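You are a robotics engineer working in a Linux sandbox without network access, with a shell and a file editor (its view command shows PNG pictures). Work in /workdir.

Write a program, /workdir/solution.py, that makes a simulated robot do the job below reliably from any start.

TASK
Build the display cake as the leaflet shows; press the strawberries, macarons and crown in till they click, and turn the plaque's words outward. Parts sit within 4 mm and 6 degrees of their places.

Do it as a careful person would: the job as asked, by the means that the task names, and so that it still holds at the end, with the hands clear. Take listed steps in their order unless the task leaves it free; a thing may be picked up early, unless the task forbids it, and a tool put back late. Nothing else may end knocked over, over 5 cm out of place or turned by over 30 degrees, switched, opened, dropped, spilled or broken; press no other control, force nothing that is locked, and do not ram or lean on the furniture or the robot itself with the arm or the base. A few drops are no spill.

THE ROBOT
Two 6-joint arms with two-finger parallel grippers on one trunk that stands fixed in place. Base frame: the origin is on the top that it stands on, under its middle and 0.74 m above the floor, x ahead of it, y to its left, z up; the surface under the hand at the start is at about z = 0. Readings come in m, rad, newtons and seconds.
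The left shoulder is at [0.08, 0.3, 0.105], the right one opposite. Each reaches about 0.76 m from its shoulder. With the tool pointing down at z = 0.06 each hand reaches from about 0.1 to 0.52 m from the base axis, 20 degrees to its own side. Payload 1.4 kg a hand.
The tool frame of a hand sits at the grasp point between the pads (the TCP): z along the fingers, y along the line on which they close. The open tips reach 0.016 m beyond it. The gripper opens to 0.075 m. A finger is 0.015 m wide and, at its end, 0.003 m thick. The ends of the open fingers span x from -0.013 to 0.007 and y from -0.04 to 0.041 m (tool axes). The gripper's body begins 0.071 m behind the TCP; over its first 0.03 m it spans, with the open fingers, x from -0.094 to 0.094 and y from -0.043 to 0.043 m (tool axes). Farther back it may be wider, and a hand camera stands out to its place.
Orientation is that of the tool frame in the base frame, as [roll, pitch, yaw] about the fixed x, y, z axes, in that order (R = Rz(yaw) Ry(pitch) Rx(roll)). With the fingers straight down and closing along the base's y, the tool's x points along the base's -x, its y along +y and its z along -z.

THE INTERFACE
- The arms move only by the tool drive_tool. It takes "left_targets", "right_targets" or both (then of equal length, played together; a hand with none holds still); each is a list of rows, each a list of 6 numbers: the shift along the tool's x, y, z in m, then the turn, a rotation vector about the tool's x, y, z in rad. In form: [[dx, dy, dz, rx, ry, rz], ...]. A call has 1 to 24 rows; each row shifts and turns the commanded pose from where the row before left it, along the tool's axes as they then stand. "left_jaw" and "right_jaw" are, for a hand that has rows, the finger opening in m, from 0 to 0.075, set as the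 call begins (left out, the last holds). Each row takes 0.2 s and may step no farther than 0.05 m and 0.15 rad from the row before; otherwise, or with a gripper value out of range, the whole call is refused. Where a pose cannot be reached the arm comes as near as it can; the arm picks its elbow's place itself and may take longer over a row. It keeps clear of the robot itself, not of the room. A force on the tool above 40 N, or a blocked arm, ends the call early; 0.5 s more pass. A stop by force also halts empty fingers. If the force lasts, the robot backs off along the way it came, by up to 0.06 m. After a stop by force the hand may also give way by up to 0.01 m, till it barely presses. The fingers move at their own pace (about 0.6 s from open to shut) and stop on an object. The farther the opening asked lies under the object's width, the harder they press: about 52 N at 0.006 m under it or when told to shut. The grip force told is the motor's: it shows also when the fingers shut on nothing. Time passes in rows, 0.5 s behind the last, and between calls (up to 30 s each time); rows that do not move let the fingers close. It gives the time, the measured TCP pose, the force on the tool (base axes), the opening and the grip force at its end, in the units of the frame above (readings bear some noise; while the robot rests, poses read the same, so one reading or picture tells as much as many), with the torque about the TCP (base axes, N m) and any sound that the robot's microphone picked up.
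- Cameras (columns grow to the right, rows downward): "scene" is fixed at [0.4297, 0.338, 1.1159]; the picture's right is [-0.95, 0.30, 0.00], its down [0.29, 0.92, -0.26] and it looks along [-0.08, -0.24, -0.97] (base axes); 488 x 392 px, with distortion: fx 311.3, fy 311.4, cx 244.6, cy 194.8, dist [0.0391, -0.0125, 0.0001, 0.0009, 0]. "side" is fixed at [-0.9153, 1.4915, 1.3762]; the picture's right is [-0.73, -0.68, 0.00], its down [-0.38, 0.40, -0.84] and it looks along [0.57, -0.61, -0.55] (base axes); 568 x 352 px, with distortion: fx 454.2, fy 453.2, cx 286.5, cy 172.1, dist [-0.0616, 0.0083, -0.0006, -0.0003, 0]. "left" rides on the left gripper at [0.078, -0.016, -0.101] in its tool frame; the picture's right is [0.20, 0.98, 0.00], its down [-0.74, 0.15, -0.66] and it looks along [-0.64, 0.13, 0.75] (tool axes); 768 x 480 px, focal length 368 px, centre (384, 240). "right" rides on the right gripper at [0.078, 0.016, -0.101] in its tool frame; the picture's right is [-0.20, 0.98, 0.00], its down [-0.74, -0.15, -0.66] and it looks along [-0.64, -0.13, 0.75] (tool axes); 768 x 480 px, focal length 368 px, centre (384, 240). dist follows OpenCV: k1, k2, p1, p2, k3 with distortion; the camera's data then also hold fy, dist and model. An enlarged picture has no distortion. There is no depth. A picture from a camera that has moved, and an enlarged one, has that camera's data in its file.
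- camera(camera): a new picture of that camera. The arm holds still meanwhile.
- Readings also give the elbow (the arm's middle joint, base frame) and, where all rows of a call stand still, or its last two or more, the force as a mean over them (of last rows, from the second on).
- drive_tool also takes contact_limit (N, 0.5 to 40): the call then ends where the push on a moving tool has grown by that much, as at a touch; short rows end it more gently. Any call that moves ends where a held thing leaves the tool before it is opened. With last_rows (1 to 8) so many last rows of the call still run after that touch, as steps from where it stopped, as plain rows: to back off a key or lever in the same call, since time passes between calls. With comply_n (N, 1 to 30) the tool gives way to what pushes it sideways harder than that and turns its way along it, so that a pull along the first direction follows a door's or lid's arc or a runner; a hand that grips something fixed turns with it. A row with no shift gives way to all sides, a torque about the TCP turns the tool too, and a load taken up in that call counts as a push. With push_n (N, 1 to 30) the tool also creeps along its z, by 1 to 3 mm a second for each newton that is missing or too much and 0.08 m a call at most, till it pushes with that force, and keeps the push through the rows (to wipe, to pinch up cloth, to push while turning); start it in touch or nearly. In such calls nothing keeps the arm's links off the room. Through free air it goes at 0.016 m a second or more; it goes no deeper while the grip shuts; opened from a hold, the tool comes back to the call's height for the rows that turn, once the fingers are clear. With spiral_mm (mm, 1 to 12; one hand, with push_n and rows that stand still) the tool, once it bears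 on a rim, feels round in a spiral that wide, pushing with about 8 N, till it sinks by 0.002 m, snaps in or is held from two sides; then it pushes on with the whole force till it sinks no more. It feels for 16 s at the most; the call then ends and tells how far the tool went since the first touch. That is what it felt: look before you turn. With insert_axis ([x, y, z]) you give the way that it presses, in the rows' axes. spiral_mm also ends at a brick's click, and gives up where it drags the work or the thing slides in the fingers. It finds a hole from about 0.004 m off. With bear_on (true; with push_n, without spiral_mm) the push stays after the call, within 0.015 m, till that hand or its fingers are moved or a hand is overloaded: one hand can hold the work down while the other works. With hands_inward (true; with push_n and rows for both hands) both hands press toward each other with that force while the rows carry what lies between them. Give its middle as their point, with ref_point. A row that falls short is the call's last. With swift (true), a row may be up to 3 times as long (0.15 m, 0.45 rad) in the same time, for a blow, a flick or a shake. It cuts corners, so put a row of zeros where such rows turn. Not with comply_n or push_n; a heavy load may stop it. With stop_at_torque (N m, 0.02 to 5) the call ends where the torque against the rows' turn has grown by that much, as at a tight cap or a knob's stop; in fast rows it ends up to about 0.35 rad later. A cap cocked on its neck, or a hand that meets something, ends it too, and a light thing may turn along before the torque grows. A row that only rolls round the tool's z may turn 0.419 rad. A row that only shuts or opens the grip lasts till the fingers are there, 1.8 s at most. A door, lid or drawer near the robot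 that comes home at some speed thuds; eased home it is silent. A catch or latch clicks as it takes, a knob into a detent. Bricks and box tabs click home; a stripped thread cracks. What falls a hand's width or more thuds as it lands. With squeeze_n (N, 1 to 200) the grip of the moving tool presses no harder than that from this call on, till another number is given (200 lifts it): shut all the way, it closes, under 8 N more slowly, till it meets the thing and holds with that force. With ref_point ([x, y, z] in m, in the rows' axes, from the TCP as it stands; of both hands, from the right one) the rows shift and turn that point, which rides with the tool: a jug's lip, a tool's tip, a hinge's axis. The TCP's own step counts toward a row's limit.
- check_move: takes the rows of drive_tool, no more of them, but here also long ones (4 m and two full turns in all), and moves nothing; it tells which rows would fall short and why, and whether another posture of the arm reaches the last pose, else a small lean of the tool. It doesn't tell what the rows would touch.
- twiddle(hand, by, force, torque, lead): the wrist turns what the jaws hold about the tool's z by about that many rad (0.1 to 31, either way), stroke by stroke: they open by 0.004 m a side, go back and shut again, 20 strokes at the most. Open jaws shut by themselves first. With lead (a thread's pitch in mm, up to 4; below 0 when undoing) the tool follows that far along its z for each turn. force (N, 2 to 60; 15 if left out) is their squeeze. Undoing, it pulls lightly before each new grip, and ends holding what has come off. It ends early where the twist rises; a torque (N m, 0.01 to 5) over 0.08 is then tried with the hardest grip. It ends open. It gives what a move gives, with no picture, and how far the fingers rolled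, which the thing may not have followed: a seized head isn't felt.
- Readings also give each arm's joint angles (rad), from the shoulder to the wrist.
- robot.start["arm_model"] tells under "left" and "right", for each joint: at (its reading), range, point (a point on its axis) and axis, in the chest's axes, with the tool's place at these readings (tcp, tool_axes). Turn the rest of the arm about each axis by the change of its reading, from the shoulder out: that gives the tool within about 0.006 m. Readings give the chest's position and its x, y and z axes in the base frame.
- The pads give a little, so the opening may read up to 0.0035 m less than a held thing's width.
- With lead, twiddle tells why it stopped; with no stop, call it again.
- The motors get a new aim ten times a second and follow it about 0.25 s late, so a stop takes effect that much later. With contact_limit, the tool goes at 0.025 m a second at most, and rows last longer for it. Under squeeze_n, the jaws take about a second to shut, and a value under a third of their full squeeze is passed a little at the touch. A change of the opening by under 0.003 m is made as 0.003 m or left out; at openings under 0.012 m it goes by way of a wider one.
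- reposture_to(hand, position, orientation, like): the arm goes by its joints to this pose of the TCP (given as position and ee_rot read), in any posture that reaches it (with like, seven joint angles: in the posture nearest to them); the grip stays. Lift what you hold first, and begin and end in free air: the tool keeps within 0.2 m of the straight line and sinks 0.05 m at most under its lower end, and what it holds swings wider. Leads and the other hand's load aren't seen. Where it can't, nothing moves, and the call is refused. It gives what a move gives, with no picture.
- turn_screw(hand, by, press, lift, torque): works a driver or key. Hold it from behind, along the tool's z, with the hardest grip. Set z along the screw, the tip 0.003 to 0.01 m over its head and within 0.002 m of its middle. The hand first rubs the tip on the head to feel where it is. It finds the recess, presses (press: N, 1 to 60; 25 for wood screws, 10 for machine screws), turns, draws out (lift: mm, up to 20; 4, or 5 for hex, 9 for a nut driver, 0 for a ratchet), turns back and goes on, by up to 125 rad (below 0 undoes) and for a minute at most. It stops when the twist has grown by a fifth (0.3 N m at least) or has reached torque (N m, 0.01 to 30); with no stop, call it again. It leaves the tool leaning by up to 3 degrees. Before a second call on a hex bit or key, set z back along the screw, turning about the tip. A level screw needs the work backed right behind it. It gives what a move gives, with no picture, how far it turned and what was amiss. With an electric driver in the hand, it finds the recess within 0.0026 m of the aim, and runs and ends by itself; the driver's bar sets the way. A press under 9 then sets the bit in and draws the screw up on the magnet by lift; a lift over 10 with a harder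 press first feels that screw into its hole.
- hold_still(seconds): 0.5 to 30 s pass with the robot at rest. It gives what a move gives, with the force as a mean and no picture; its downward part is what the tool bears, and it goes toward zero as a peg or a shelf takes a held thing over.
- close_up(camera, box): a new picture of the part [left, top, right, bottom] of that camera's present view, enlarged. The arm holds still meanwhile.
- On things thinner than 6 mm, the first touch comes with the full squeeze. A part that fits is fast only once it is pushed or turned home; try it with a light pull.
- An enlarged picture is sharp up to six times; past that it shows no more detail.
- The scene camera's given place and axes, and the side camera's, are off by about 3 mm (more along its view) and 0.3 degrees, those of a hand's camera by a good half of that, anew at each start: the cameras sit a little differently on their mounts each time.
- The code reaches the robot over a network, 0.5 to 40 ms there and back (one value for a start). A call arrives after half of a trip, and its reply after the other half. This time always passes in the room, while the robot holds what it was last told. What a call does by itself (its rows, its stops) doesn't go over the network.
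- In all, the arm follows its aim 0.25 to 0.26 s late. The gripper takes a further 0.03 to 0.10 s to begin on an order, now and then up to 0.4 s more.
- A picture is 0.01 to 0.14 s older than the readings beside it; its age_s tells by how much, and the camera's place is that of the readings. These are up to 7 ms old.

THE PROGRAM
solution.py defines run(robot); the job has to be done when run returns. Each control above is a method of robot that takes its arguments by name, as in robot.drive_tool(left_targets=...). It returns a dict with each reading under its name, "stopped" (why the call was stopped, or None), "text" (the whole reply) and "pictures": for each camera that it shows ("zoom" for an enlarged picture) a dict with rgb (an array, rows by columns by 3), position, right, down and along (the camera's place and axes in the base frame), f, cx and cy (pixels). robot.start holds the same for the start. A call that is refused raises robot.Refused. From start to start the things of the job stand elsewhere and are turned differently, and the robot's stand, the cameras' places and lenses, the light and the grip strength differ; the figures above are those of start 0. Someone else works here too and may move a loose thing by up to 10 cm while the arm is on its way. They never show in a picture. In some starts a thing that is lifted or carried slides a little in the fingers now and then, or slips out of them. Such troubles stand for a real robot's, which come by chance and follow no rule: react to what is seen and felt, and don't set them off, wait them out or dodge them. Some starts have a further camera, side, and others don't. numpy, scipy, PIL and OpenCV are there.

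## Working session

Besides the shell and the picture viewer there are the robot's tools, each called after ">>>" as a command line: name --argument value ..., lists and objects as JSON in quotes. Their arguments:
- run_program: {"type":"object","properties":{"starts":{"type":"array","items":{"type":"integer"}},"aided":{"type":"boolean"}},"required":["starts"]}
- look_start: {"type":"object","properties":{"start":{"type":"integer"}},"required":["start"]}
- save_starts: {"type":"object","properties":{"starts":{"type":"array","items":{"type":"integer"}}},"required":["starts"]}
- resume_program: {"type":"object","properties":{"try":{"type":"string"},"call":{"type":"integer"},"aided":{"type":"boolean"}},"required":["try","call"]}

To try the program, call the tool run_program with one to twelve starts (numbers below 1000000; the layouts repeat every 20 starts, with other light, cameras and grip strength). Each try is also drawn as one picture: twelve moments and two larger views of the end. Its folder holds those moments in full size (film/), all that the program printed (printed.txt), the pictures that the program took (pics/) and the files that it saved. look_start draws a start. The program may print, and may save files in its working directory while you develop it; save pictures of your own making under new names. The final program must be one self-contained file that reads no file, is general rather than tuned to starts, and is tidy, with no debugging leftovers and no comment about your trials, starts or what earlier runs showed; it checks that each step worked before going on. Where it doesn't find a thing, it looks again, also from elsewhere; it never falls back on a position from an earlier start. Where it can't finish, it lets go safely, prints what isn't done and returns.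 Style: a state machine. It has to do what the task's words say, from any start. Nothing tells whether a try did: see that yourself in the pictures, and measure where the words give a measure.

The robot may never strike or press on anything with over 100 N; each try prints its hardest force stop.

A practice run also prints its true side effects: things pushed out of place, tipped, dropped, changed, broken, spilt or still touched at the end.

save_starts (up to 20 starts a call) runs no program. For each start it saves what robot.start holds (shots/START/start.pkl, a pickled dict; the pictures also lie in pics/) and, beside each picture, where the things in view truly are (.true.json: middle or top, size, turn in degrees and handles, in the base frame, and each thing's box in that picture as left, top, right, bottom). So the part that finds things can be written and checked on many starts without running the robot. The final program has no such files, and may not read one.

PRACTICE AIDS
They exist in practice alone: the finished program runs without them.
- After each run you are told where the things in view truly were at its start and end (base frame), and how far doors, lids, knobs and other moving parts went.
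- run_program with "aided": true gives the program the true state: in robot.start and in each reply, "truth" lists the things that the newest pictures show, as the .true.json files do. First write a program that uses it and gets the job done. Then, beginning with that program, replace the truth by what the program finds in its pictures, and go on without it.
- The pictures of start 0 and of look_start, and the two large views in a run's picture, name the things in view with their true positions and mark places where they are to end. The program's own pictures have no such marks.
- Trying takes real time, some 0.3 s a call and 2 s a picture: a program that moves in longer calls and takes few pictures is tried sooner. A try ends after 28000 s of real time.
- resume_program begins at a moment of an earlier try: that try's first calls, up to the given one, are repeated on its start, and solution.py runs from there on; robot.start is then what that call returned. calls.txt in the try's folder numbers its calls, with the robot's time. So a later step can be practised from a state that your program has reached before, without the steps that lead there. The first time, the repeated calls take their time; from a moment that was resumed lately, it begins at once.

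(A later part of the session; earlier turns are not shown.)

```bash
cd /workdir && cat src/d_world.py
```

```text
# ---------------------------------------------------------------- what is known of the table

class Solid:
    """An obstacle: a box with half sizes (x, y, z) or a drum with (radius, half height), round a pose."""

    def __init__(self, pose, half, owner=None):
        self.local, self.half, self.owner = inverse(pose), np.array(half, float), owner
        extent = np.abs(pose[:3, :3]) @ (self.half if len(half) == 3 else self.half[[0, 0, 1]])
        self.low, self.high = pose[:3, 3] - extent, pose[:3, 3] + extent

    def distance(self, points):
        p = apply(self.local, points)
        if len(self.half) == 2:
            p = np.c_[np.hypot(p[:, 0], p[:, 1]), p[:, 2]]
        d = np.abs(p) - self.half
        return np.linalg.norm(np.maximum(d, 0), axis=1) + np.minimum(d.max(1), 0)


def slab(pose, x, y, z, owner=None):
    """A box obstacle from its extent, in millimetres, in a frame."""
    bounds = np.array([x, y, z]) / 1000
    return Solid(pose @ frame(p=bounds.mean(1)), np.ptp(bounds, axis=1) / 2, owner)


def post(pose, at, radius, low, high, owner=None):
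    """An upright drum obstacle, in millimetres, in a frame."""
    return Solid(pose @ frame(p=np.array([at[0], at[1], (low + high) / 2]) / 1000), (radius / 1000, (high - low) / 2000), owner)


def rod(a, b, radius):
    a, b = np.array(a), np.array(b)
    return Solid(axis_frame((a + b) / 2, b - a), (radius, np.linalg.norm(b - a) / 2))


def robot_solids():
    base = np.eye(4)
    solids = [post(base, (0, 0), 58, 0, 50), post(base, (0, 0), 45, 50, 125), rod((0, 0, 0.09), (-0.19, 0, 0.6), 0.035)]
    for y in (300, -300):
        solids += [slab(base, (20, 100), (y - 105, y + 105), (0, 8)), post(base, (60, y), 45, 0, 60)]
    return solids


def station_solids(pose):
    solids = [slab(pose, (-600, 700), (-900, 900), (-300, 0))]
    solids += [slab(pose, (-166, 114), sorted((160 * s, 420 * s)), (0, BOARD_TOP)) for s in (1, -1)]
    solids += [post(pose, at, radius, 0, top) for at, radius, top in BOSSES]
    x, y = PLAQUE_RACK
    return solids + [
        slab(pose, (x - 8, x + 8), (y - 22, y + 22), (0, RACK_TOP)),
        slab(pose @ frame(rot(1, np.radians(29.5)), [0.133, 0, 0]), (0, 200), (95, 525), (-20, 315)),  # leaflet
        slab(pose, (132, 335), (-186, 85), (0, 88)), slab(pose, (118, 335), (-172, 71), (0, 88)),  # carton
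        post(pose, (132, -172), 14, 0, 88), post(pose, (132, 71), 14, 0, 88), slab(pose, (145, 320), (-130, 55), (0, 125)),
        slab(pose, (210, 320), (-450, -205), (0, 45)), slab(pose, (168, 210), (-445, -345), (0, 28), "cloth"),
        slab(pose, (178, 210), (-345, -305), (0, 8), "cloth"),
        slab(pose, (-900, 400), (-1200, -538), (0, 118)), slab(pose, (-250, 400), (-1200, -585), (0, 190)),  # counter
        slab(pose, (60, 400), (-1200, -575), (0, 420)), slab(pose, (335, 700), (-1200, -350), (0, 1000))]  # wall


def cake_solids(pose):
    solids = [slab(pose, (-160, 110), (-120, 120), (0, 8)), post(pose, (0, 0), 100, 0, CAKE_TOP, "cake"),
              slab(pose, (HOLDER_X - 8, HOLDER_X + 8), (-33, 33), (0, HOLDER_TOP), "cake")]
    solids += [post(pose, at, 13, 0, ROSETTE_TOP, "cake") for at in np.vstack([CHOCOLATE_ROSETTES, CREAM_ROSETTES])]
    return solids + [post(pose, at, 10.5, 0, SOCKET_TOP, "cake") for at in GOLD_SOCKETS]


def clearance(centres, radii, solids, enough=0.03):
    """For sets of spheres (..., n, 3): the least gap of each set to the solids, counted up to enough."""
    points = centres.reshape(-1, 3)
    r = np.broadcast_to(radii, centres.shape[:-1]).ravel()
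    gaps = np.full(len(points), enough)
    low, high = (points - (r + enough)[:, None]).T.copy(), (points + (r + enough)[:, None]).T.copy()
    if len(points):
        least, most = low.min(1), high.max(1)
        for solid in solids:
            if np.all(solid.low < most) and np.all(solid.high > least):
                near = np.nonzero((low[2] < solid.high[2]) & (low[1] < solid.high[1]) & (high[1] > solid.low[1])
                                  & (low[0] < solid.high[0]) & (high[0] > solid.low[0]))[0]
                if len(near):
                    gaps[near] = np.minimum(gaps[near], solid.distance(points[near]) - r[near])
    return gaps.reshape(centres.shape[:-1]).min(-1)


def part_solids(kind, pose, owner=None):
    if kind is PLAQUE:
        return [slab(pose, (-3, 3), (-28, 28), (0, 40), owner)]
    solids = [post(pose, (0, 0), *(1000 * d), owner) for d in kind.drums]
    if kind is TIER:
        solids += [post(pose, at, 9, TIER_TOP, PINK_TOP, owner) for at in PINK_ROSETTES]
    return solids


class Part:
    """A part on the table, in a hand (holder) or in its seat on the cake (seat)."""

    def __init__(self, kind, pose):
        self.kind, self.pose, self.seat, self.holder = kind, pose, None, None
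        self.failures, self.words_known = 0, kind is not PLAQUE

    @property
    def middle(self):
        return apply(self.pose, self.kind.shape.centre)

    @property
    def loose(self):
        return self.seat is None and self.holder is None


class Seat:
    """A place on the cake, the part that is in it, and whether that has clicked home.

    looks: how many more tries are due to see the part in it; none once it has been seen.
    """

    def __init__(self, kind, x, y, z):
        self.kind, self.local = kind, frame(p=np.array([x, y, z]) / 1000)
        self.part, self.clicked, self.looks, self.tried, self.given_up = None, False, 0, False, False

    @property
    def done(self):
        return self.part is not None and (self.clicked or not (self.kind.clicks or self.looks))


class World:
    """The station, the cake with its seats, and the parts, in the base frame."""

    def __init__(self):
        self.station, self.cake, self.parts = None, None, []
        self.seats = [Seat(*entry) for entry in SEATS]

    def move_cake(self, pose):
        """The cake stands level on the table, under this pose; what is seated goes with it."""
        self.cake = frame(rot(2, yaw_of(pose)), pose[:3, 3] * [1, 1, 0])
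        for part in self.parts:
            if part.seat is not None:
                part.pose = self.cake @ part.seat.local

    def fill(self, seat, part):
        seat.part, seat.looks, part.seat, part.pose = part, 3, seat, self.cake @ seat.local

    def unseat(self, part):
        """A part counts as loose again, where it is."""
        part.seat.part, part.seat.clicked = None, False
        part.seat, part.words_known = None, part.kind is not PLAQUE

    def forget(self, part):
        """A part isn't where it was thought to be, nor is what it carried."""
        for other in [other for other in self.parts if part.kind is TIER and other.seat and other.kind in (CROWN, CANDLE)]:
            self.forget(other)
        if part.seat is not None:
            self.unseat(part)
        self.parts.remove(part)

    def ground(self):
        return [(STATION, self.station)]

    def bodies(self, without=None):
        parts = [(part.kind.shape, part.pose) for part in self.parts if part is not without and not part.holder]
        return [(CAKE, self.cake), (RACKS, self.station)] + parts

    def solids(self, without=()):
        solids = robot_solids() + station_solids(self.station) + cake_solids(self.cake)
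        solids += [solid for part in self.parts if not part.holder for solid in part_solids(part.kind, part.pose, part)]
        return [solid for solid in solids if not any(solid.owner is w or solid.owner == w for w in without)]

    def levels(self, points):
        """The height of the flat top under each point; NaN off the table and where the fixed things stand."""
        x, y = (1000 * apply(inverse(self.station), points)[..., k] for k in (0, 1))
        u, v = (1000 * apply(inverse(self.cake), points)[..., k] for k in (0, 1))
        level = np.where((np.abs(x + 26) < 140) & (np.abs(np.abs(y) - 290) < 130), BOARD_TOP, 0.0)
        level = np.where((np.abs(u + 25) < 135) & (np.abs(v) < 120), 8.0, level)
        level = np.where(np.hypot(u, v) < 100, CAKE_TOP, level)
        if any(part.kind is TIER and part.seat for part in self.parts):
            level = np.where(np.hypot(u, v) < 50, TIER_FOOT + TIER_TOP, level)
        outside = (np.abs(y) > 525) | (points[..., 0] < 0.0) | (x > np.where(y > -190, 135, 330))
        return np.where(outside, np.nan, level) / 1000

    def rack_poses(self, kind):
        places = {CANDLE: CANDLE_BOSSES, PLAQUE: [PLAQUE_RACK]}.get(kind, [])
        return [self.station @ frame(p=np.array([x, y, BOARD_TOP]) / 1000) for x, y in places]

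    def askew_poses(self, kind):
        """The poses of a plaque that stands in its holder with one corner on the rim."""
        seat = self.cake @ self.seats[-1].local
        return [seat @ frame(rot(0, 0.165 * side), [0, 0.003 * side, 0.0046]) for side in (1, -1) if kind is PLAQUE]

    def find_in_racks(self, views):
        """Add the thin parts, which show little from above, wherever no view speaks against one in its rack."""
        for part in [Part(kind, pose) for kind in KINDS for pose in self.rack_poses(kind)]:
            if not any(self.contradicts(view, part, 0.6) for view in views):
                self.parts.append(part)

    def find_parts(self, view, kind):
        """Look through a view for parts of a kind that aren't known yet, in the seats tried and loose, and add them."""
        for seat in self.seats:
            if seat.kind is kind and seat.tried and seat.part is None and self.missing(kind):
                if self.in_seat(view, seat):
                    self.parts.append(Part(kind, None))
                    self.fill(seat, self.parts[-1])
        if self.missing(kind):
            votes = Evidence(view, self.ground(), self.bodies()).of(kind.colour).copy()
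            for _ in range(8):
                sighting = self.next_sighting(view, kind, votes) if self.missing(kind) else None
                if sighting is None:
                    break
                if sighting.distinct:
                    self.parts.append(Part(kind, sighting.pose))

    def in_seat(self, view, seat):
        """Whether a view shows a part upright in a seat."""
        kind, pose = seat.kind, self.cake @ seat.local
        poses = [pose] + self.askew_poses(kind) + upturned(kind, pose)
        sighting = recognise(view, kind, poses, self.ground(), self.bodies(seat.part), (0.002,) * 3 + (0.04,) * 3, False, pose)
        off = difference(sighting.pose, pose) if sighting else np.ones(6)
        return np.linalg.norm(off[:3]) < 0.005 and np.linalg.norm(off[3:5]) < 0.1

    def contradicts(self, view, part, strength=0.3):
        """Whether a view shows that a part isn't where it is thought to be."""
        kind, bodies = part.kind, self.bodies(part)
        if view.depth(part.middle) < 0.05 or view.hidden(around(part.middle, kind.shape.radius / 2), bodies).mean() > 0.4:
            return False
        window = view.window(part.middle, 1.25 * kind.shape.radius + 0.004, 90)
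        votes, area = Evidence(window, self.ground(), bodies).colours(kind, part.pose, 3)
        return votes.max() < -strength * area

    def missing(self, kind):
        return kind.count - sum(part.kind is kind for part in self.parts)

    def resting_near(self, view, kind, pixel):
        """The coarse poses at rest of a part whose middle shows at a pixel."""
        poses = resting_poses(kind, np.zeros(3), 0.0, kind.rests)
        centres = np.array([apply(pose, kind.shape.centre) for pose in poses])
        found = [pose for pose in self.rack_poses(kind) + self.askew_poses(kind)
                 if np.linalg.norm(np.cross(view.rays(pixel), apply(pose, kind.shape.centre) - view.eye)) < 0.02]
        for level in np.array([0, BOARD_TOP, CAKE_TOP, TIER_FOOT + TIER_TOP]) / 1000:
            places = np.array([view.on_level(pixel, level + centre[2]) for centre in centres])
            fits = np.abs(self.levels(places[:, None] + ring(0.008, 6)) - level) < 0.003
            found += [shifted(pose, place - centre) for pose, place, centre, ok in zip(poses, places, centres, fits.any(1)) if ok]
        return found

    def grounded(self, view, kind, pose):
        """A part's pose, drawn along the line of sight out of a top that it would be sunk into."""
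        points, ray = apply(pose, kind.shape.points), view.eye - pose[:3, 3]
        sunk = np.percentile(np.nan_to_num(self.levels(points)) - points[:, 2], 97)
        return shifted(pose, ray * sunk / ray[2]) if 0.004 < sunk < 0.012 else pose

    def next_sighting(self, view, kind, votes):
        """Examine the largest patch of the kind's colour in the votes, and strike it out of them."""
        rows, columns = np.nonzero(votes > 0.3)
        places = view.on_level(np.c_[columns, rows], 0.025)
        keep = np.isfinite(self.levels(places)) | (np.linalg.norm(places - self.cake[:3, 3], axis=1) < 0.14)
        if kind is CANDLE:
            keep &= apply(inverse(self.station), places)[:, 0] < 0.14
        rows, columns = rows[keep], columns[keep]
        if not len(rows):
            return None
        scale = view.f / np.median(view.depth(places[keep]))
        mask = np.zeros(votes.shape, np.float32)
        mask[rows, columns] = 1
        density = cv2.GaussianBlur(mask, (0, 0), 0.45 * kind.shape.radius * scale)
        pixel = np.array(np.unravel_index(density.argmax(), density.shape)[::-1])
        near = np.hypot(columns - pixel[0], rows - pixel[1]) < 0.8 * kind.shape.radius * scale
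        if near.sum() < 15e-6 * scale ** 2:
            return None
        votes[rows[near], columns[near]] = 0
        poses = self.resting_near(view, kind, pixel)
        spread = resting(kind in (TIER, PLAQUE), 0.33 * kind.shape.radius)
        sighting = recognise(view, kind, poses, self.ground(), self.bodies(), spread) if poses else Sighting()
        if sighting.distinct:
            sighting.pose = self.grounded(view, kind, sighting.pose)
            votes[cv2.dilate(np.uint8(view.paint([(kind.shape, sighting.pose)]) != UNKNOWN), np.ones((5, 5))) > 0] = 0
        return sighting


def resting(square, shift=0.007):
    """How far a part that rests on the table, square on its foot or not, may lie from a coarse guess."""
    return (shift, shift) + ((0.0005, 0.005, 0.005, 0.2) if square else (0.002, 0.15, 0.15, 0.2))
```

```bash
cd /workdir && cat src/e_arms.py
```

```text
# ---------------------------------------------------------------- the arms

FULL_OPENING, MOST_ROWS = 0.075, 24
MOST_LEAN = 0.45  # rad; a command farther beyond its joint counts as a blocked arm
MOST_SAG = 0.05  # rad
COMPLIANCE = np.array([0, 0.8, 1.6, 5.0, 21.0, 15.0]) / 1000  # rad per N m, between a motor and its link
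BACKLASH = np.array([2.4, 0.5, 0.2, 0.4, 0.5, 1.5]) / 1000
FRICTION = np.array([5.0, 12.0, 10.0, 8.3, 6.5, 6.3]) / 1000  # rad by which a moving joint trails its command
CREEP = np.array([3.0, 1.0, 2.0, 2.3, 2.5, 2.0]) / 1000  # rad that a joint turns while its friction builds up
STIFFNESS = np.array([80.0, 80, 80, 10, 10, 10])  # N m per rad by which a command lies beyond its joint
LINK_MASSES = ((0, (0, 0, 0.13), 1.2, 1), (1, (0.12, 0, 0.05), 1.0, 2), (2, (0.04, 0, 0.03), 0.45, 3),
               (3, (-0.04, 0, -0.12), 0.9, 5))  # link, centre, kg, last joint that carries it
ERROR_SPREAD = np.array([30, 10, 10, 60, 45, 45] + [15, 12, 4] + [12, 12] + [2, 2, 2, 3, 3, 3]) / 1000


class Trouble(Exception):
    """A step that didn't work."""


class Barred(Trouble):
    """A move that the arm's controller wouldn't make."""


def downward_torques(frames, point):
    """The torques of the joints that match one newton pressing down at a point."""
    upper, fore, wrist, tool = frames
    centre = apply(wrist, [WRIST_LINK, 0, 0])
    axes = np.stack([0 * centre, upper[..., :3, 1], fore[..., :3, 1], wrist[..., :3, 1], wrist[..., :3, 2], tool[..., :3, 2]], -2)
    pivots = np.stack([centre, upper[..., :3, 3], fore[..., :3, 3], wrist[..., :3, 3], centre, centre], -2)
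    return np.sum(axes * np.cross(point[..., None, :] - pivots, -UP), -1)


def gravity_torques(hand, q):
    frames = link_frames(hand, q)
    return sum(9.81 * mass * downward_torques(frames, apply(frames[link], middle)) * (np.arange(6) <= last)
               for link, middle, mass, last in LINK_MASSES)


def leaning(hand, q, point):
    """How far the commands must lie beyond the joints for each newton that a point of the tool presses down with."""
    frames = link_frames(hand, q)
    return downward_torques(frames, (frames[3] @ np.r_[point, 1])[..., :3]) / STIFFNESS


def lead_after(lead, step):
    """How far the commands lead the motors once these have made a step."""
    full = FRICTION * np.sign(step)
    return full + (lead - full) * np.exp(-np.abs(step) / CREEP)


def rows_between(poses):
    steps = inverse(poses[:-1]) @ poses[1:]
    return np.c_[steps[:, :3, 3], rotvec(steps[:, :3, :3])].round(10)


class Arm:
    """One arm: its readings, the errors of those readings, and what it holds.

    errors: six joint offsets, a shift and a tilt of the base, and a shift and a turn of the camera on its mount.
    Joint vectors are those of the links (reading plus error) unless they are named read or command.
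    The command lies beyond the reading by a lead, against friction, and by a sag; doubt tells how ill it is known.
    aim is where the command would take the links in free air; while touching, moves begin from there.
    retreat is the pose to which the tool can go straight back while it is among things.
    setbacks are the joint vectors of plans that went wrong, each with whether it was barred.
    """

    def __init__(self, hand, start):
        self.hand = hand
        self.forget_errors()
        self.read_mount = inverse(read_tool(start, hand)) @ camera_pose(start["pictures"][hand])
        self.read = self.command = read_joints(start, hand)
        self.lead, self.sag, self.heading, self.doubt = np.zeros(6), np.zeros(6), np.zeros(6), 0.0
        self.width, self.force, self.setbacks = FULL_OPENING, np.zeros(3), []
        self.white, self.part, self.hold, self.touching, self.retreat = None, None, None, False, None
        self.update(start)
        self.aim = self.q

    def forget_errors(self):
        self.errors, self.base, self.sightings, self.calibrated = np.zeros(17), np.eye(4), [], False

    def update(self, reply):
        angles, from_pose = read_joints(reply, self.hand), joints_for(self.hand, read_tool(reply, self.hand))
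        self.read = 0.7 * angles + 0.3 * from_pose if np.all(np.abs(from_pose - angles) < 0.01) else angles
        self.width, self.force = reply[self.hand + "_grip_width"], np.array(reply[self.hand + "_force"])

    def bent(self, read, heading):
        return read + COMPLIANCE * gravity_torques(self.hand, read) - BACKLASH * heading

    @property
    def q(self):
        return self.bent(self.read, self.heading) + self.errors[:6]

    @property
    def origin(self):
        return self.aim if self.touching else self.q

    @property
    def tool(self):
        return self.tool_at(self.q)

    @property
    def mount(self):
        return nudged(self.read_mount, self.errors[11:])

    @property
    def camera(self):
        return self.tool @ self.mount

    def tool_at(self, q):
        return self.base @ forward(self.hand, q)

    def joints(self, tool):
        return joints_for(self.hand, inverse(self.base) @ tool)

    def room(self, q):
        """How far (rad) joint vectors are from the limits, and from bringing the wrist over the base's axis."""
        wrist = apply(link_frames(self.hand, np.nan_to_num(q))[2], [WRIST_LINK, 0, 0]) - arm_base(self.hand)
        radius = wrist[..., 0] * np.cos(q[..., 0]) + wrist[..., 1] * np.sin(q[..., 0])
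        return np.fmin(joint_room(q - self.errors[:6]), 4 * (radius - 0.04))

    def spheres(self, q, opening, load=None):
        centres, radii = arm_spheres(self.hand, q, opening, load)
        return apply(self.base, centres), radii

    def load(self):
        return None if self.part is None else part_spheres(self.part.kind, self.hold)

    def sight(self, view, fit, pose):
        """Note that a thing whose pose is known was fitted in a view of this hand's camera."""
        spread = 4 * np.linalg.inv(fit.information + np.eye(6)) + np.diag([0.0005] * 3 + [0.002] * 3) ** 2
        weights = np.linalg.cholesky(np.linalg.inv(spread)).T
        self.sightings.append((self.bent(self.read, self.heading), inverse(view.pose) @ fit.pose, pose, weights))

    def calibrate(self):
        """Fit the errors to the sightings. Returns how far off each of them stays, in deviations."""
        bent = np.array([sighting[0] for sighting in self.sightings])

        def residuals(errors):
            self.errors, self.base = errors, frame(turn([errors[9], errors[10], 0]), errors[6:9])
            cameras = self.tool_at(bent + errors[:6]) @ self.mount
            misses = [weights @ difference(camera @ seen, pose) for camera, (_, seen, pose, weights) in zip(cameras, self.sightings)]
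            return np.concatenate(misses + [errors / ERROR_SPREAD])

        best = least_squares(residuals, self.errors, loss="soft_l1", f_scale=2.0, x_scale=ERROR_SPREAD).x
        return np.sqrt(np.mean(residuals(best)[:-len(best)].reshape(-1, 6) ** 2, 1))

    def wariness(self, q):
        """How much speaks against joint vectors for being like those that went wrong."""
        squares = [(np.sum((np.nan_to_num(q) - setback) ** 2, -1), barred) for setback, barred in self.setbacks]
        return sum(3 * np.exp(-square / 0.2) + (12 if barred else 3) * np.exp(-square / 0.007) for square, barred in squares)

    def targets(self, commands):
        return {self.hand + "_targets": rows_between(forward(self.hand, commands)).tolist()}

    def halt(self):
        """A move has ended early, which leaves the command about where the joints are."""
        self.command, self.lead, self.aim, self.doubt = self.read, np.zeros(6), self.q, 0.8

    def commands(self, path):
        """The commanded joints, from the present one on, that take the links along a path; and the motors' steps."""
        last, headings = self.origin, [self.heading]
        for goal in path:
            moves = np.abs(goal - last) > BACKLASH
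            headings.append(np.where(moves, np.sign(goal - last), headings[-1]))
            last = np.where(moves, goal, last)
        path = np.vstack([self.origin, path])
        motors = 2 * path - self.bent(path, np.array(headings))
        steps = np.diff(motors, axis=0)
        wanted = motors + list(itertools.accumulate(steps, lead_after, initial=self.lead))
        return self.command + wanted - wanted[0], steps

    def arrive(self, before, steps):
        """The motors were sent through steps from a reading. In free air, learn from where they got to."""
        if not self.touching:
            steps = steps + (self.read - before - steps.sum(0)) / len(steps)
        for step in steps:
            self.heading, self.lead = np.clip(self.heading + step / BACKLASH, -1, 1), lead_after(self.lead, step)
        if not self.touching:
            surprise = self.command - self.read - self.sag - self.lead
            self.command, surprise = self.command - self.doubt * surprise, (1 - self.doubt) * surprise
            self.sag, self.doubt = np.clip(self.sag + 0.35 * surprise, -MOST_SAG, MOST_SAG), 0.6 * self.doubt
            self.lead = np.clip(self.lead + 0.65 * surprise, -2.5 * FRICTION, 2.5 * FRICTION)


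def part_spheres(kind, pose):
    """Spheres (x, y, z, radius) that fill a part, carried by a pose."""
    if kind is PLAQUE:
        spheres = [(0, y, z, 0.0035) for y in np.linspace(-0.025, 0.025, 6) for z in (0.003, 0.02, 0.037)]
    else:
        spheres = []
        for radius, low, high in kind.drums:
            r = min(radius, (high - low) / 2)
            for z in np.linspace(low + r, high - r, int(np.ceil((high - low) / (1.6 * r)))):
                count = int(np.clip(3 * (radius - r) / r, 6, 16))
                spheres += [(*p, r) for p in (ring(radius - r, count, z=z) if radius > r + 0.001 else [(0, 0, z)])]
    spheres = np.array(spheres)
    return np.c_[apply(pose, spheres[:, :3]), spheres[:, 3]]


class Body:
    """The robot: moves both arms and takes pictures."""

    def __init__(self, robot):
        self.robot = robot
        self.arms = {hand: Arm(hand, robot.start) for hand in HANDS}
        self.reply, self.clicks = robot.start, 0

    def other(self, arm):
        return self.arms[OTHER[arm.hand]]

    def note(self, reply):
        self.reply = self.listen(reply)
        for arm in self.arms.values():
            arm.update(reply)
        return reply

    def listen(self, reply):
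        sounds = reply["text"].partition("heard:")[2].partition("\n")[0]
        self.clicks += "snap" in sounds or "click" in sounds
        return reply

    def drive(self, arm, commands, jaw=None):
        """Send an arm's command through joint vectors that begin with the present one. Returns why it ended early, or None."""
        arguments = arm.targets(commands)
        if jaw is not None and (jaw == 0 or abs(jaw - arm.width) > 0.002):
            arguments[arm.hand + "_jaw"] = float(np.clip(jaw, 0, FULL_OPENING))
        reply = self.note(self.robot.drive_tool(**arguments))
        arm.command = commands[-1]
        stopped = reply["stopped"] or ("the arm can't go there" if "out of reach" in reply["text"] else None)
        if stopped:
            arm.halt()
        return stopped

    def follow(self, arm, path, jaw=None, leeway=0.025):
        """Move an arm along a path of joint vectors, one row for each; in free air it has to arrive within leeway."""
        for first in range(0, len(path), MOST_ROWS):
            chunk, before = path[first:first + MOST_ROWS], arm.read
            commands, steps = arm.commands(chunk)
            if "short by" in self.listen(self.robot.check_move(**arm.targets(commands)))["text"]:
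                raise Barred(f"the {arm.hand} arm may not go there")
            stopped = self.drive(arm, commands, None if first else jaw)
            if stopped:
                raise Trouble(f"the {arm.hand} arm was stopped: {stopped}")
            arm.aim = chunk[-1]
            held_up = not arm.touching and np.linalg.norm((arm.tool - arm.tool_at(arm.aim))[:3, 3]) > leeway * (1 + arm.doubt)
            arm.touching = arm.touching or held_up
            arm.arrive(before, steps)
            if held_up:
                arm.retreat = arm.tool if arm.retreat is None else arm.retreat
                raise Trouble(f"the {arm.hand} hand has met something")

    def bear_down(self, arm, point, forces):
        """Press straight down at a point of the tool with growing forces, till something clicks, then ease off.

        Returns the least height that the tool came to.
        """
        rest, lean, clicks, deepest = arm.command, leaning(arm.hand, arm.q, point), self.clicks, arm.tool[2, 3]
        most = min(MOST_LEAN / np.abs(lean).max(), *np.where(lean > 0, JOINT_HIGH - rest, rest - JOINT_LOW) / (np.abs(lean) + 1e-9))
        for force in sorted({min(force, most) for force in forces}) + [0.0]:
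            if self.clicks > clicks and force:
                continue
            goal = rest + force * lean
            stopped = self.drive(arm, np.linspace(arm.command, goal, int(np.abs(goal - arm.command).max() / 0.04) + 3))
            deepest = min(deepest, arm.tool[2, 3])
            if stopped:
                break
        return deepest

    def rows(self, arm, corners, step):
        """Joint vectors along straight joint moves through the corners, eased at each, at most step (m) apart."""
        rows, start = [], arm.origin
        for corner in corners:
            fine = rows_between(arm.tool_at(np.linspace(start, corner, 21)))
            length = 20 * max(np.linalg.norm(fine[:, :3], axis=1).max(), np.linalg.norm(fine[:, 3:], axis=1).max() / 3)
            strides = np.ones(1)
            while length * strides.max() / strides.sum() > step:
                ramp = np.arange(1, len(strides) + 2)
                strides = np.minimum(np.minimum(ramp, 0.8 * ramp[::-1]), 2.4)
            rows += list(start + np.outer(np.cumsum(strides) / strides.sum(), corner - start))
            start = corner
        return np.array(rows)

    def travel(self, arm, corners, jaw=None):
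        """Move an arm through free air along a list of corners."""
        self.follow(arm, self.rows(arm, corners, 0.038), jaw)

    def straight_path(self, arm, goal, step):
        """Joint vectors that take a tool straight to a pose, gently at the end, and which of them it can reach."""
        start = arm.tool_at(arm.origin)
        change = difference(goal, start)
        count = int(max(np.linalg.norm(change[:3]), np.linalg.norm(change[3:]) / 6) / step) + 1
        shares = np.r_[np.arange(1, count) / count, 1 - 0.25 / count, 1] if count > 1 else [1.0]
        path = arm.joints(np.array([nudged(start, change * share) for share in shares]))
        return path, np.logical_and.accumulate(arm.room(path) > -0.03)

    def line(self, arm, goal, step=0.012, jaw=None):
        path, reachable = self.straight_path(arm, goal, step)
        if not reachable.all():
            raise Barred("a straight move is out of reach")
        self.follow(arm, path, jaw, 0.009)

    def settle(self, arm, goal, tolerance=0.001, tries=2, point=(0, 0, 0), weights=(1, 1, 1)):
        """Nudge a tool till a point of it is where a pose would have it. Small misses are left to the wrist alone."""
        with contextlib.suppress(Barred):
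            for _ in range(tries):
                miss = (apply(goal, point) - apply(arm.tool, point)) * weights
                if np.linalg.norm(miss) > 0.003:
                    self.line(arm, goal, 0.006)
                elif np.linalg.norm(miss) > tolerance:
                    turns = 0.01 * np.eye(6)[3:5]
                    effects = np.array([apply(tool, point) - apply(arm.tool, point) for tool in arm.tool_at(arm.q + turns)]) * weights
                    self.follow(arm, [arm.q + np.linalg.solve(effects @ effects.T + 2e-7 * np.eye(2), effects @ miss) @ turns])

    def touch(self, arm):
        """From here on the tool may bear on something, so moves count from its aim, not from where it is."""
        arm.touching, arm.aim = True, arm.q

    def withdraw(self, arm):
        """Draw a tool straight back towards its retreat, if it has one."""
        retreat, arm.retreat = arm.retreat, None
        try:
            if retreat is not None:
                path, reachable = self.straight_path(arm, retreat, 0.012)
                if reachable.any():
                    self.follow(arm, path[reachable])
        finally:
            arm.touching = False

    def grip(self, arm, opening):
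        """Set the jaws while the arm holds still."""
        self.drive(arm, np.array([arm.command] * 2), opening)

    def picture(self, camera, pose=None, points=None):
        """A new picture; with the camera's pose and some points, an enlarged one that shows these points."""
        if points is None:
            return self.listen(self.robot.camera(camera=camera))["pictures"][camera]
        whole = self.robot.start["pictures"][camera]
        size = np.array(whole["rgb"].shape[1::-1])
        local = apply(inverse(pose), points)
        pixels = local[:, :2] / np.maximum(local[:, 2:], 0.02) * whole["f"] + [whole["cx"], whole["cy"]]
        low, high = np.clip(pixels.min(0), 0, size), np.clip(pixels.max(0), 0, size)
        half = size / 2 * np.clip(((high - low) / size).max(), 1 / 6, 0.98)
        middle = np.clip((low + high) / 2, half, size - half)
        box = [int(k) for k in np.r_[middle - half, middle + half]]
        return self.listen(self.robot.close_up(camera=camera, box=box))["pictures"]["zoom"]

    def hand_view(self, arm, points=None):
        picture = self.picture(arm.hand, arm.camera, points)
        pose = arm.camera @ inverse(arm.read_mount) @ inverse(forward(arm.hand, arm.read)) @ camera_pose(picture)
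        return View(picture, pose, arm.white, hand_bodies(arm.tool, arm.width))
```

```bash
cd /workdir && cat src/f_planning.py
```

```text
# ---------------------------------------------------------------- planning

JOINT_COST = np.array([0.45, 0.45, 0.4, 0.28, 0.2, 0.14])
LINKS = sum(len(spheres) for spheres in LINK_SPHERES)
# The controller keeps a hand, as commanded, a margin away from these cores of the bases and the shoulders.
KEEP_OUT = {hand: [slab(np.eye(4), (45, 75), (y - 84, y + 84), (0, 48)) for y in (300, -300)]
            + [post(np.eye(4), (60, -300 * SIDE[hand]), 45, 84, 126)] for hand in HANDS}
SHOULDER_CORE, KEEP_OUT_MARGIN = 0.025, 0.028


def sphere_gaps(centres, radii, other_centres, other_radii):
    """For sets of spheres (..., n, 3): the least gap of each set to one other set."""
    points = centres.reshape(-1, 3)
    r = np.broadcast_to(radii, centres.shape[:-1]).ravel()
    reach = (other_radii.max() + 0.04 + r)[:, None]
    near = np.nonzero(np.all((points > other_centres.min(0) - reach) & (points < other_centres.max(0) + reach), 1))[0]
    gaps = np.full(len(points), 0.04)
    for batch in np.array_split(near, len(near) // 20000 + 1):
        if len(batch):
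            gaps[batch] = (cdist(points[batch], other_centres) - other_radii).min(1) - r[batch]
    return gaps.reshape(centres.shape[:-1]).min(-1)


def aside(hand, yaw=1.4):
    """A posture in which an arm leaves the table to the other one."""
    return np.array([yaw * SIDE[hand], -0.3, 1.6, 0.9, 0, 0])


def padded(centres, radii, extra):
    """An arm's spheres, with those of its links enlarged."""
    return centres, radii + extra * (np.arange(len(radii)) >= len(radii) - LINKS)


class Space:
    """The free space of one arm, with a given opening and load, among solids.

    The other arm counts as it stands if it is given, else as standing aside.
    """

    def __init__(self, arm, solids, opening, load=None, other=None):
        self.arm, self.solids, self.opening, self.load = arm, solids, opening, load
        hand = OTHER[arm.hand]
        spheres = other.spheres(other.q, other.width, other.load()) if other else arm_spheres(hand, aside(hand), FULL_OPENING)
        self.other = padded(*spheres, 0.015)

    def gaps(self, q, enough=0.03):
        """The clearance at joint vectors; negative too where they are out of reach. The links keep 1 cm more."""
        q = np.asarray(q)
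        gaps, valid = np.full(q.shape[:-1], -1.0), self.arm.room(q) > 0
        if valid.any():
            centres, radii = padded(*self.arm.spheres(q[valid], self.opening, self.load), 0.01)
            shoulder = np.broadcast_to(arm_base(self.arm.hand), (len(centres), 1, 3))
            trunk = np.concatenate([centres[:, -LINKS:3 - LINKS], shoulder], 1)
            own = np.linalg.norm(centres[:, :-LINKS, None] - trunk[:, None], axis=-1) - radii[:-LINKS, None] - 0.052
            gaps[valid] = np.min([clearance(centres, radii, self.solids, enough), own.min((1, 2)),
                                  sphere_gaps(centres, radii, *self.other), self.allowance(q[valid], enough)], 0)
        return gaps

    def allowance(self, q, enough):
        """How far the hand is from where the controller won't let it go."""
        arm = self.arm
        frames, hand = link_frames(arm.hand, q + arm.read + arm.sag - arm.q), hand_spheres(arm.hand, self.opening)
        centres, radii = apply(frames[3], hand[:, :3]), hand[:, 3] + KEEP_OUT_MARGIN
        shoulder = np.linalg.norm(centres - frames[0][:, None, :3, 3], axis=-1) - radii - SHOULDER_CORE
        return np.minimum(clearance(centres, radii, KEEP_OUT[arm.hand], enough), shoulder.min(1))

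    def route(self, start, goal, margin=0.018):
        """Corners of a joint path that keeps a margin, except near ends that don't; None where none is found."""
        ends = np.array([start, goal])
        end_gaps, end_points = np.minimum(self.gaps(ends, margin + 0.01), margin), self.arm.tool_at(ends)[:, :3, 3]
        end_room = np.minimum(self.arm.room(ends), 0.02)

        def free(q):
            away = np.linalg.norm(self.arm.tool_at(q)[:, None, :3, 3] - end_points, axis=-1)
            needed = np.minimum((end_gaps - 0.002 + 0.2 * away).min(1), margin)
            return (self.gaps(q, margin + 0.01) >= needed) & (self.arm.room(q) >= end_room.min() - 0.005)

        def passable(a, b):
            return free(np.linspace(a, b, int(np.abs((b - a) * JOINT_COST).sum() / 0.018) + 3)[1:-1]).all()

        if passable(start, goal):
            return [goal]
        rng = np.random.default_rng(0)
        raised = np.concatenate([self.arm.joints(shifted(self.arm.tool_at(ends), UP * z)) for z in (0.03, 0.06, 0.1, 0.15)])
        for count in (150, 500):
            along = start + rng.choice([0, 0, 0.3, 0.5, 0.7, 1, 1], (count, 1)) * (goal - start)
            scatter = rng.normal(size=(count, 6)) * rng.uniform(0.02, 0.16, (count, 1)) / JOINT_COST
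            nodes = np.vstack([raised[np.isfinite(raised).all(1)], along + scatter - [0, 0.1, 0.1, 0, 0, 0]])
            nodes = np.vstack([ends, nodes[free(nodes)]])
            lengths, checked = cdist(nodes * JOINT_COST, nodes * JOINT_COST) ** 1.15 + 0.05, set()
            lengths[0, 1] = lengths[1, 0] = 0
            for _ in range(count):
                before = dijkstra(lengths, indices=1, return_predecessors=True)[1]
                if before[0] < 0:
                    break
                chain = [0]
                while chain[-1] != 1:
                    chain.append(before[chain[-1]])
                for i, j in zip(chain, chain[1:]):
                    if (i, j) not in checked and not passable(nodes[i], nodes[j]):
                        lengths[i, j] = lengths[j, i] = 0
                        break
                    checked.add((i, j))
                else:
                    return list(nodes[chain[1:]])
        return None


def viewpoints(arm, point, distances, count=3000):
    """Joint vectors, within reach, from which the hand's camera sees a point just above the fingertips."""
    rng = np.random.default_rng(1)
    R = rot(2, rng.uniform(0, 2 * np.pi, count)) @ rot(1, rng.uniform(2.1, 3.1, count)) @ rot(2, rng.uniform(0, 2 * np.pi, count))
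    cameras = frame(R @ rot(0, -0.3), point - R[:, :, 2] * rng.uniform(*distances, (count, 1)))
    q = arm.joints(cameras @ inverse(arm.mount))
    return q[arm.room(q) > 0.15]


FINGERTIP, HOVER, STANDOFF = 0.0155, 0.045, 0.05
JAW_SLACK, TIGHT_SLACK, WIDE_SLACK = 0.013, 0.007, 0.02
SKEWS = (-0.7, -0.35, 0.35, 0.7)
# The plaque's way into its slot: the leading corner's shift along the slot, its height, and the tilt.
SLOTTING = np.array([(-0.006, 0.014, 0.25), (-0.006, 0.002, 0.25), (0.0045, 0.002, 0.25), (0.0045, 0.001, 0), (0.0045, -0.002, 0)])
HANDOVER_COST, REGRIP_COST = 3.5, 18.0
# How awkward it is to place a part at each hold angle, in degrees. At -40 the camera looks along its axis.
AWKWARDNESS = ((-180, 40), (-105, 12), (-70, 8), (-40, 8), (-15, 4), (0, 1), (12, 0), (30, 0), (50, 1), (70, 3.5), (95, 9), (180, 40))


def hold_angle(hold):
    """The angle from the fingers to a held part's foot; positive where the foot points to the camera's side."""
    return np.arctan2(-hold[..., 0, 2], -hold[..., 2, 2])


def flipped(kind, pose):
    return pose @ frame(rot(0, np.pi), [0, 0, kind.low + kind.high])


def alike(kind, pose, count=36):
    """The poses, over turns about its axis, that leave a part the same."""
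    count = {TIER: 4, PLAQUE: 1}.get(kind, count)
    return pose @ frame(rot(2, 2 * np.pi * np.arange(count) / count))


def nearest_tool(kind, pose, hold, tool):
    """Of the tool poses that give a hold on a part at a pose, the one that is turned least from a given one."""
    tools = alike(kind, pose, 720) @ inverse(hold)
    return tools[np.argmax(np.einsum("nij,ij->n", tools[:, :3, :3], tool[:3, :3]))]


class Holds:
    """Ways to hold a part: its poses in the tool's frame, the widths of the grip, their firmness, their ease for placing."""

    def __init__(self, kind, poses, widths, firmness):
        self.kind, self.poses, self.widths, self.firmness = kind, np.array(poses), np.array(widths), np.array(firmness)
        angles = np.degrees(hold_angle(self.poses))
        self.ease = -np.interp(np.abs(angles) + 12 if kind is TIER else angles, *zip(*AWKWARDNESS))

    def tools(self, pose):
        """Tool poses (hold, turn) for a part at a pose."""
        return alike(self.kind, pose)[None] @ inverse(self.poses)[:, None]


@functools.cache
def all_holds(kind):
    """The holds in which nothing but the pads meets the part."""
    found, solids = [], part_solids(kind, np.eye(4))
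    depths = ((0.004, -2.5), (0.0065, -1.0), (0.011, 0.0)) if kind in (PILLAR, CANDLE, PLAQUE) else ((0.0065, -1.0), (0.011, 0.0))
    for (z, width, spin), (depth, firmness) in itertools.product(kind.grips, depths):
        spheres = hand_spheres("left", width + 0.002)
        for angle in np.radians(np.arange(-180, 180, 10)):
            R = rot(1, angle + np.pi) @ rot(2, spin)
            pose = frame(R, [0.0015 - 0.4 * depth, 0, FINGERTIP - depth] - R[:, 2] * z)
            if clearance(apply(inverse(pose), spheres[:, :3]), spheres[:, 3], solids) > -0.0003:
                found.append((pose, width, firmness - 4 * (width > 0.05)))
    return Holds(kind, *zip(*found))


def held(arm):
    """The hold that an arm has now; for a reversible part, either way up."""
    kind = arm.part.kind
    poses = [arm.hold] + [flipped(kind, arm.hold)] * kind.reversible
    return Holds(kind, poses, [arm.width + 0.002] * len(poses), [0.0] * len(poses))


def gap_merit(gaps):
    return -np.interp(gaps, [-0.004, 0, 0.002, 0.004, 0.007, 0.012], [40, 12, 6, 2.5, 0.8, 0])


def room_merit(room):
    return -np.interp(room, [0, 0.1, 0.3], [4, 1, 0])


def rate_descents(arm, holds, tools, solids, wanted=True, least=0.0015, slack=JAW_SLACK, rises=UP):
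    """The merit of coming straight down to each tool pose with the jaws a little open; -inf where it can't be done."""
    merits = np.full(tools.shape[:2], -np.inf)
    q = arm.joints(np.stack([shifted(tools, rises * z) for z in (0, 0.008, 0.02, HOVER)]))
    room, reach = arm.room(q).min(0), np.linalg.norm((tools[..., :3, 3] - arm_base(arm.hand))[..., :2], axis=-1)
    posture = room_merit(room) - 1.5 * (1 + tools[..., 2, 2]) - 10 * np.maximum(reach - 0.45, 0) - arm.wariness(q[0])
    for width in np.unique(holds.widths):
        chosen = (room > 0.04) & ((holds.widths == width) & wanted)[:, None]
        space, gaps = Space(arm, solids, width + slack), np.where(chosen, 0.012, -1.0)
        for step, spare in zip(q, (0, 0.0005, 0.001, 0.003)):
            chosen = gaps > least
            gaps[chosen] = np.minimum(gaps[chosen], space.gaps(step[chosen], 0.015) - spare)
        chosen = gaps > least
        merits[chosen] = (gap_merit(gaps) + posture)[chosen]
    return merits


class Plan:
    """A tool pose for an arm, with the hold that it gives on a part and the merit of going there."""

    def __init__(self, merit=-np.inf, arm=None, tool=None, hold=None, width=None, slack=JAW_SLACK, **details):
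        self.merit, self.arm, self.tool, self.hold, self.width, self.slack = merit, arm, tool, hold, width, slack
        self.__dict__.update(details)

    def __bool__(self):
        return bool(np.isfinite(self.merit))


def best_of(plans):
    return max(plans, key=lambda plan: plan.merit, default=Plan())


def descent(arm, pose, solids, least=0.0015):
    """The best way for an arm to lower what it holds to a pose."""
    holds = held(arm)
    tools = holds.tools(pose)
    merits = rate_descents(arm, holds, tools, solids, least=least)
    merits -= np.nan_to_num(np.linalg.norm((arm.joints(tools) - arm.q) * JOINT_COST, axis=-1)) - holds.ease[:, None]
    i, k = np.unravel_index(merits.argmax(), merits.shape)
    return Plan(merits[i, k], arm, tools[i, k], holds.poses[i], holds.widths[i])


def meetings(giver, kind, poses, width, merits):
    """Plans for the other hand to pinch a part that lies at one of the poses; their tools are in the giver's frame.

    merits tell what each of the kind's holds is worth to that hand.
    """
    holds, plans = all_holds(kind), []
    for i, pose in itertools.product(np.argsort(-merits)[:30], poses):
        if merits[i] > best_of(plans).merit - 3:
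            tools = alike(kind, pose, 24) @ inverse(holds.poses[i])
            gaps = np.full(len(tools), 0.04)
            for back, retreat in ((0, None), (0, 0.0), (0.012, None), (0.03, None), (0, 0.015), (0, 0.035)):
                giving = hand_spheres(giver, width + (-0.002 if retreat is None else JAW_SLACK))
                taking = hand_spheres(OTHER[giver], holds.widths[i] + (JAW_SLACK if retreat is None else 0))
                gaps = np.minimum(gaps, sphere_gaps(apply(tools @ frame(p=-back * UP), taking[:, :3]), taking[:, 3],
                                                    giving[:, :3] - (retreat or 0) * UP, giving[:, 3]))
                tools, gaps = tools[gaps > 0.002], gaps[gaps > 0.002]
            plans += [Plan(merits[i] + gap_merit(gap - 0.0015), None, tool, holds.poses[i], holds.widths[i]) for tool, gap in zip(tools, gaps)]
    return plans


class Prospects:
    """What each hold of a kind is worth to each arm on the way to a seat.

    A part goes there directly, by way of the other hand, or after being set down and gripped anew.
    Handovers count as hoped for until best() needs to know.
    """

    def __init__(self, kind, direct):
        self.kind, self.direct, self.hoped, self.known = kind, direct, {}, set()
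        for hand, merits in direct.items():
            passed = -REGRIP_COST if kind is TIER else direct[OTHER[hand]].max() - HANDOVER_COST
            self.hoped[hand] = np.maximum(merits, max(passed, -REGRIP_COST))

    def best(self, hand, merits):
        """The hold whose prospect and given merit add up to the most, and that sum."""
        holds, hoped, direct = all_holds(self.kind), self.hoped[hand], self.direct[hand]
        while True:
            i = np.argmax(hoped + merits)
            if (hand, i) in self.known or hoped[i] <= max(direct[i], -REGRIP_COST) or not np.isfinite(merits[i]):
                return i, hoped[i] + merits[i]
            poses = [holds.poses[i]] + [flipped(self.kind, holds.poses[i])] * self.kind.reversible
            meeting = best_of(meetings(hand, self.kind, poses, holds.widths[i], self.direct[OTHER[hand]] + holds.firmness))
            hoped[i] = max(direct[i], meeting.merit - HANDOVER_COST, -REGRIP_COST)
            self.known.add((hand, i))


class Planner:
    """Chooses how to pick, hand over, place, press and set down."""

    def __init__(self, body, world):
        self.body, self.world = body, world

    def placing_merits(self, arm, kind, seats):
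        """For each hold of a kind, the merit of the best way to place it in one of the seats."""
        holds, solids = all_holds(kind), self.world.solids()
        rated = [rate_descents(arm, holds, holds.tools(self.world.cake @ seat.local), solids, holds.ease > -12) for seat in seats]
        return holds.ease + np.max(rated, (0, 2))

    def prospects(self, kind, seats):
        return Prospects(kind, {hand: self.placing_merits(arm, kind, seats) for hand, arm in self.body.arms.items()})

    def pick(self, part, arm, prospects, tight=False, turn_cost=0.0):
        """The best way for an arm to pick a part up.

        Where it is tight, the jaws may open less and brush what is near, come in at a slant, or grip askew.
        rise is the direction in which the hand leaves again.
        """
        kind, plans, holds = part.kind, [], all_holds(part.kind)
        ways = [(0.0, JAW_SLACK, 0.0)]
        if tight:
            ways += [(0.0, TIGHT_SLACK, 2.0)] + [(skew, WIDE_SLACK, 25 * abs(skew)) for skew in SKEWS if not kind.period]
        for (skew, slack, cost), pose in itertools.product(ways, [part.pose] + [flipped(kind, part.pose)] * kind.reversible):
            solids = self.world.solids([part] * (not skew) + ["cloth"] * tight)
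            tools = holds.tools(frame(rot(2, skew), part.middle - rot(2, skew) @ part.middle) @ pose)
            rises = unit(UP - 2.5 * tools[..., :3, 2] * (tight and abs(pose[2, 2]) < 0.9))
            merits = rate_descents(arm, holds, tools, solids, True, -0.003 if tight else 0.0015, slack, rises) + holds.firmness[:, None]
            merits -= turn_cost * np.sqrt(np.maximum(3 - np.einsum("...ij,ij", tools[..., :3, :3], arm.tool[:3, :3]), 0))
            i, merit = prospects.best(arm.hand, merits.max(1))
            k = merits[i].argmax()
            plans.append(Plan(merit - cost - 3 * part.failures, arm, tools[i, k], holds.poses[i], holds.widths[i], slack,
                              part=part, tight=tight, rise=rises[i, k]))
        return best_of(plans)

    def place(self, arm, seats, least=0.0015):
        """The best way to one of the seats, counting how hard each order of filling them makes the later ones."""
        solids = self.world.solids()

        @functools.cache
        def onward(filled):
            taken = [solid for seat in filled for solid in part_solids(seat.kind, self.world.cake @ seat.local)]
            options = []
            for seat in seats:
                if seat not in filled:
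                    plan = descent(arm, self.world.cake @ seat.local, solids + taken, least)
                    plan.seat = seat
                    options.append(((max(plan.merit, -25) if filled else plan.merit) + 0.9 * onward(filled | {seat})[0], plan))
            return max(options, key=lambda option: option[0], default=(0.0, None))

        return onward(frozenset())[1]

    def slotting(self, arm, tool):
        """Tool poses that dip one corner of the plaque into the slot, draw it up to the slot's end and right it there."""
        (along, height, tilt), plans = SLOTTING.T, []
        for side in (1, -1):
            corner, R = np.array([0, 0.028 * side, 0]), rot(0, -side * tilt)
            tools = tool @ arm.hold @ frame(R, corner - R @ corner + np.c_[0 * along, side * along, height]) @ inverse(arm.hold)
            q = arm.joints(tools)
            gap = Space(arm, self.world.solids(), arm.width).gaps(q).min()
            plans.append(Plan(gap_merit(gap - 0.002) + room_merit(arm.room(q).min()), tools=tools))
        return best_of(plans).tools

    def free_spots(self, arm, radius):
        """Level spots on an arm's side of the table, far from other things and from each other."""
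        world = self.world
        grid = np.stack(np.meshgrid(np.arange(-0.2, 0.1, 0.02), SIDE[arm.hand] * np.arange(0.17, 0.47, 0.02), 0.0), -1)
        spots = apply(world.station, grid.reshape(-1, 3))
        levels = world.levels(spots[:, None] + ring(radius + 0.01, 8))
        reach = np.linalg.norm((spots - arm_base(arm.hand))[:, :2], axis=1)
        spots = (spots + levels[:, :1] * UP)[(np.ptp(levels, axis=1) < 0.001) & (reach > 0.16) & (reach < 0.42)]
        things = [solid for solid in world.solids() if solid.high[2] > 0.015]
        gaps, chosen = clearance(spots[:, None] + 0.015 * UP, np.array([radius]), things, 0.06), []
        for spot, gap in zip(spots[np.argsort(-gaps)], np.sort(-gaps)):
            if gap < 0 and all(np.linalg.norm(spot - other) > 0.05 for other in chosen):
                chosen.append(spot)
        return chosen[:4]

    def set_down(self, arm, prospects):
        """A way to lay what an arm holds where it can be gripped better, or at least safely; pose is where it will rest."""
        kind, plans = arm.part.kind, []
        rests = [tilt for tilt in kind.rests if tilt > 1 or kind not in (PILLAR, CANDLE, PLAQUE)]
        as_held = [abs(hold_angle(arm.hold))]
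        for tilts, lift in ((rests, 0.0), (rests, 0.008), (as_held, 0.002), (as_held, 0.012)):
            for spot in self.free_spots(arm, kind.shape.radius):
                for pose in resting_poses(kind, spot, spot[2], tilts)[::2]:
                    plan = descent(arm, shifted(pose, UP * lift), self.world.solids())
                    if plan:
                        again = best_of(self.pick(Part(kind, pose), other, prospects) for other in self.body.arms.values())
                        plan.merit, plan.pose = plan.merit + 2 * max(again.merit, -30), pose
                        plans.append(plan)
                if len(plans) > 4:
                    break
            if plans:
                break
        return best_of(plans)

    def meetings(self, giver, seats):
        """The meetings for what an arm holds, best first; the taker's camera should see the part as it comes."""
        taker, kind = self.body.other(giver), giver.part.kind
        merits = self.placing_merits(taker, kind, seats) + all_holds(kind).firmness
        plans = sorted(meetings(giver.hand, kind, held(giver).poses, giver.width + 0.002, merits), key=lambda plan: -plan.merit)[:40]
        points = apply(giver.hold, kind.shape.points[::len(kind.shape.points) // 40 + 1])
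        for plan in plans:
            eye = (plan.tool @ frame(p=-STANDOFF * UP) @ taker.mount)[:3, 3]
            plan.merit -= 5 * screened(eye, points, hand_bodies(np.eye(4), giver.width)).mean()
        return sorted(plans, key=lambda plan: -plan.merit)

    def handover(self, giver, seats):
        """A way to pass a part to the other hand; stand is the giver's joint vector for it."""
        taker, solids, plans = self.body.other(giver), self.world.solids(), []
        rng = np.random.default_rng(2)
        places = rng.uniform((0.2, -0.12, 0.15), (0.42, 0.12, 0.32), (12000, 3))
        tools = frame(Rotation.from_quat(rng.normal(size=(len(places), 4))).as_matrix(), places)
        stands = giver.joints(np.stack([tools, tools @ frame(p=-STANDOFF * UP)]))
        room = giver.room(stands).min(0)
        tools, stands, room = tools[room > 0.15], stands[:, room > 0.15], room[room > 0.15]
        for meeting in self.meetings(giver, seats)[:10]:
            q = taker.joints(np.stack([tools @ meeting.tool, tools @ meeting.tool @ frame(p=-STANDOFF * UP)]))
            least = np.minimum(room, taker.room(q).min(0))
            merits = np.where(least > 0.15, 2 * room_merit(least / 1.5) - 8 * (tools[:, 2, 3] - 0.15), -np.inf)
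            merits -= np.linalg.norm((stands[0] - giver.q) * JOINT_COST, axis=1) + taker.wariness(q[0])
            for i in np.argsort(-merits)[:25]:
                if not np.isfinite(merits[i]):
                    break
                giving, taking = (padded(*arm.spheres(at[0, i], FULL_OPENING), 0.015) for arm, at in ((giver, stands), (taker, q)))
                apart = min(sphere_gaps(a[0][-LINKS:], a[1][-LINKS:], *b) for a, b in ((giving, taking), (taking, giving)))
                free = min(Space(arm, solids, FULL_OPENING).gaps(at).min() for arm, at in ((giver, stands[:, i]), (taker, q[:, i])))
                if apart > 0.012 and free > 0.025:
                    plans.append(Plan(meeting.merit + merits[i], taker, tools[i] @ meeting.tool, meeting.hold, meeting.width,
                                      stand=stands[0, i]))
                    break
        return best_of(plans)

    def press(self, arm, seat):
        """A way to press a seated part down with the shut fingertips; point is where they touch it, in the tool's frame."""
        top = apply(self.world.cake @ seat.local, [0, 0, seat.kind.high if seat.kind is not CROWN else 0.012])
        yaw, tilt, roll = (a.ravel() for a in np.meshgrid(np.arange(24) * np.pi / 12, np.arange(0, 1.2, 0.1), np.arange(12) * np.pi / 6))
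        R = rot(2, yaw) @ rot(1, np.pi - tilt) @ rot(2, roll)
        points = np.c_[0.001 - 0.0045 * np.clip(R[:, 2, 0] / 0.15, -1, 1), -0.002 * np.clip(R[:, 2, 1] / 0.15, -1, 1),
                       np.full(len(R), FINGERTIP)]
        tools = frame(R, top - np.einsum("nij,nj->ni", R, points))
        q = arm.joints(np.stack([tools, shifted(tools, UP * 0.025)]))
        lean = 28 * leaning(arm.hand, np.nan_to_num(q[0]), points.mean(0))
        room = np.minimum(arm.room(q).min(0), arm.room(q[0] + lean) + 0.05)
        gaps = np.full(len(R), -1.0)
        gaps[room > -0.2] = Space(arm, self.world.solids([seat.part]), 0.0).gaps(q[:, room > -0.2]).min(0)
        merits = gap_merit(gaps / 1.5) + room_merit(room) + 20 * np.minimum(room, 0) - 2 * tilt - 10 * np.abs(lean[:, 3:]).max(1)
        merits = np.where(gaps > 0.003, merits - np.linalg.norm((q[0] - arm.q) * JOINT_COST, axis=1) - arm.wariness(q[0]), -np.inf)
        i = merits.argmax()
        return Plan(merits[i], arm, tools[i], point=points[i])
```

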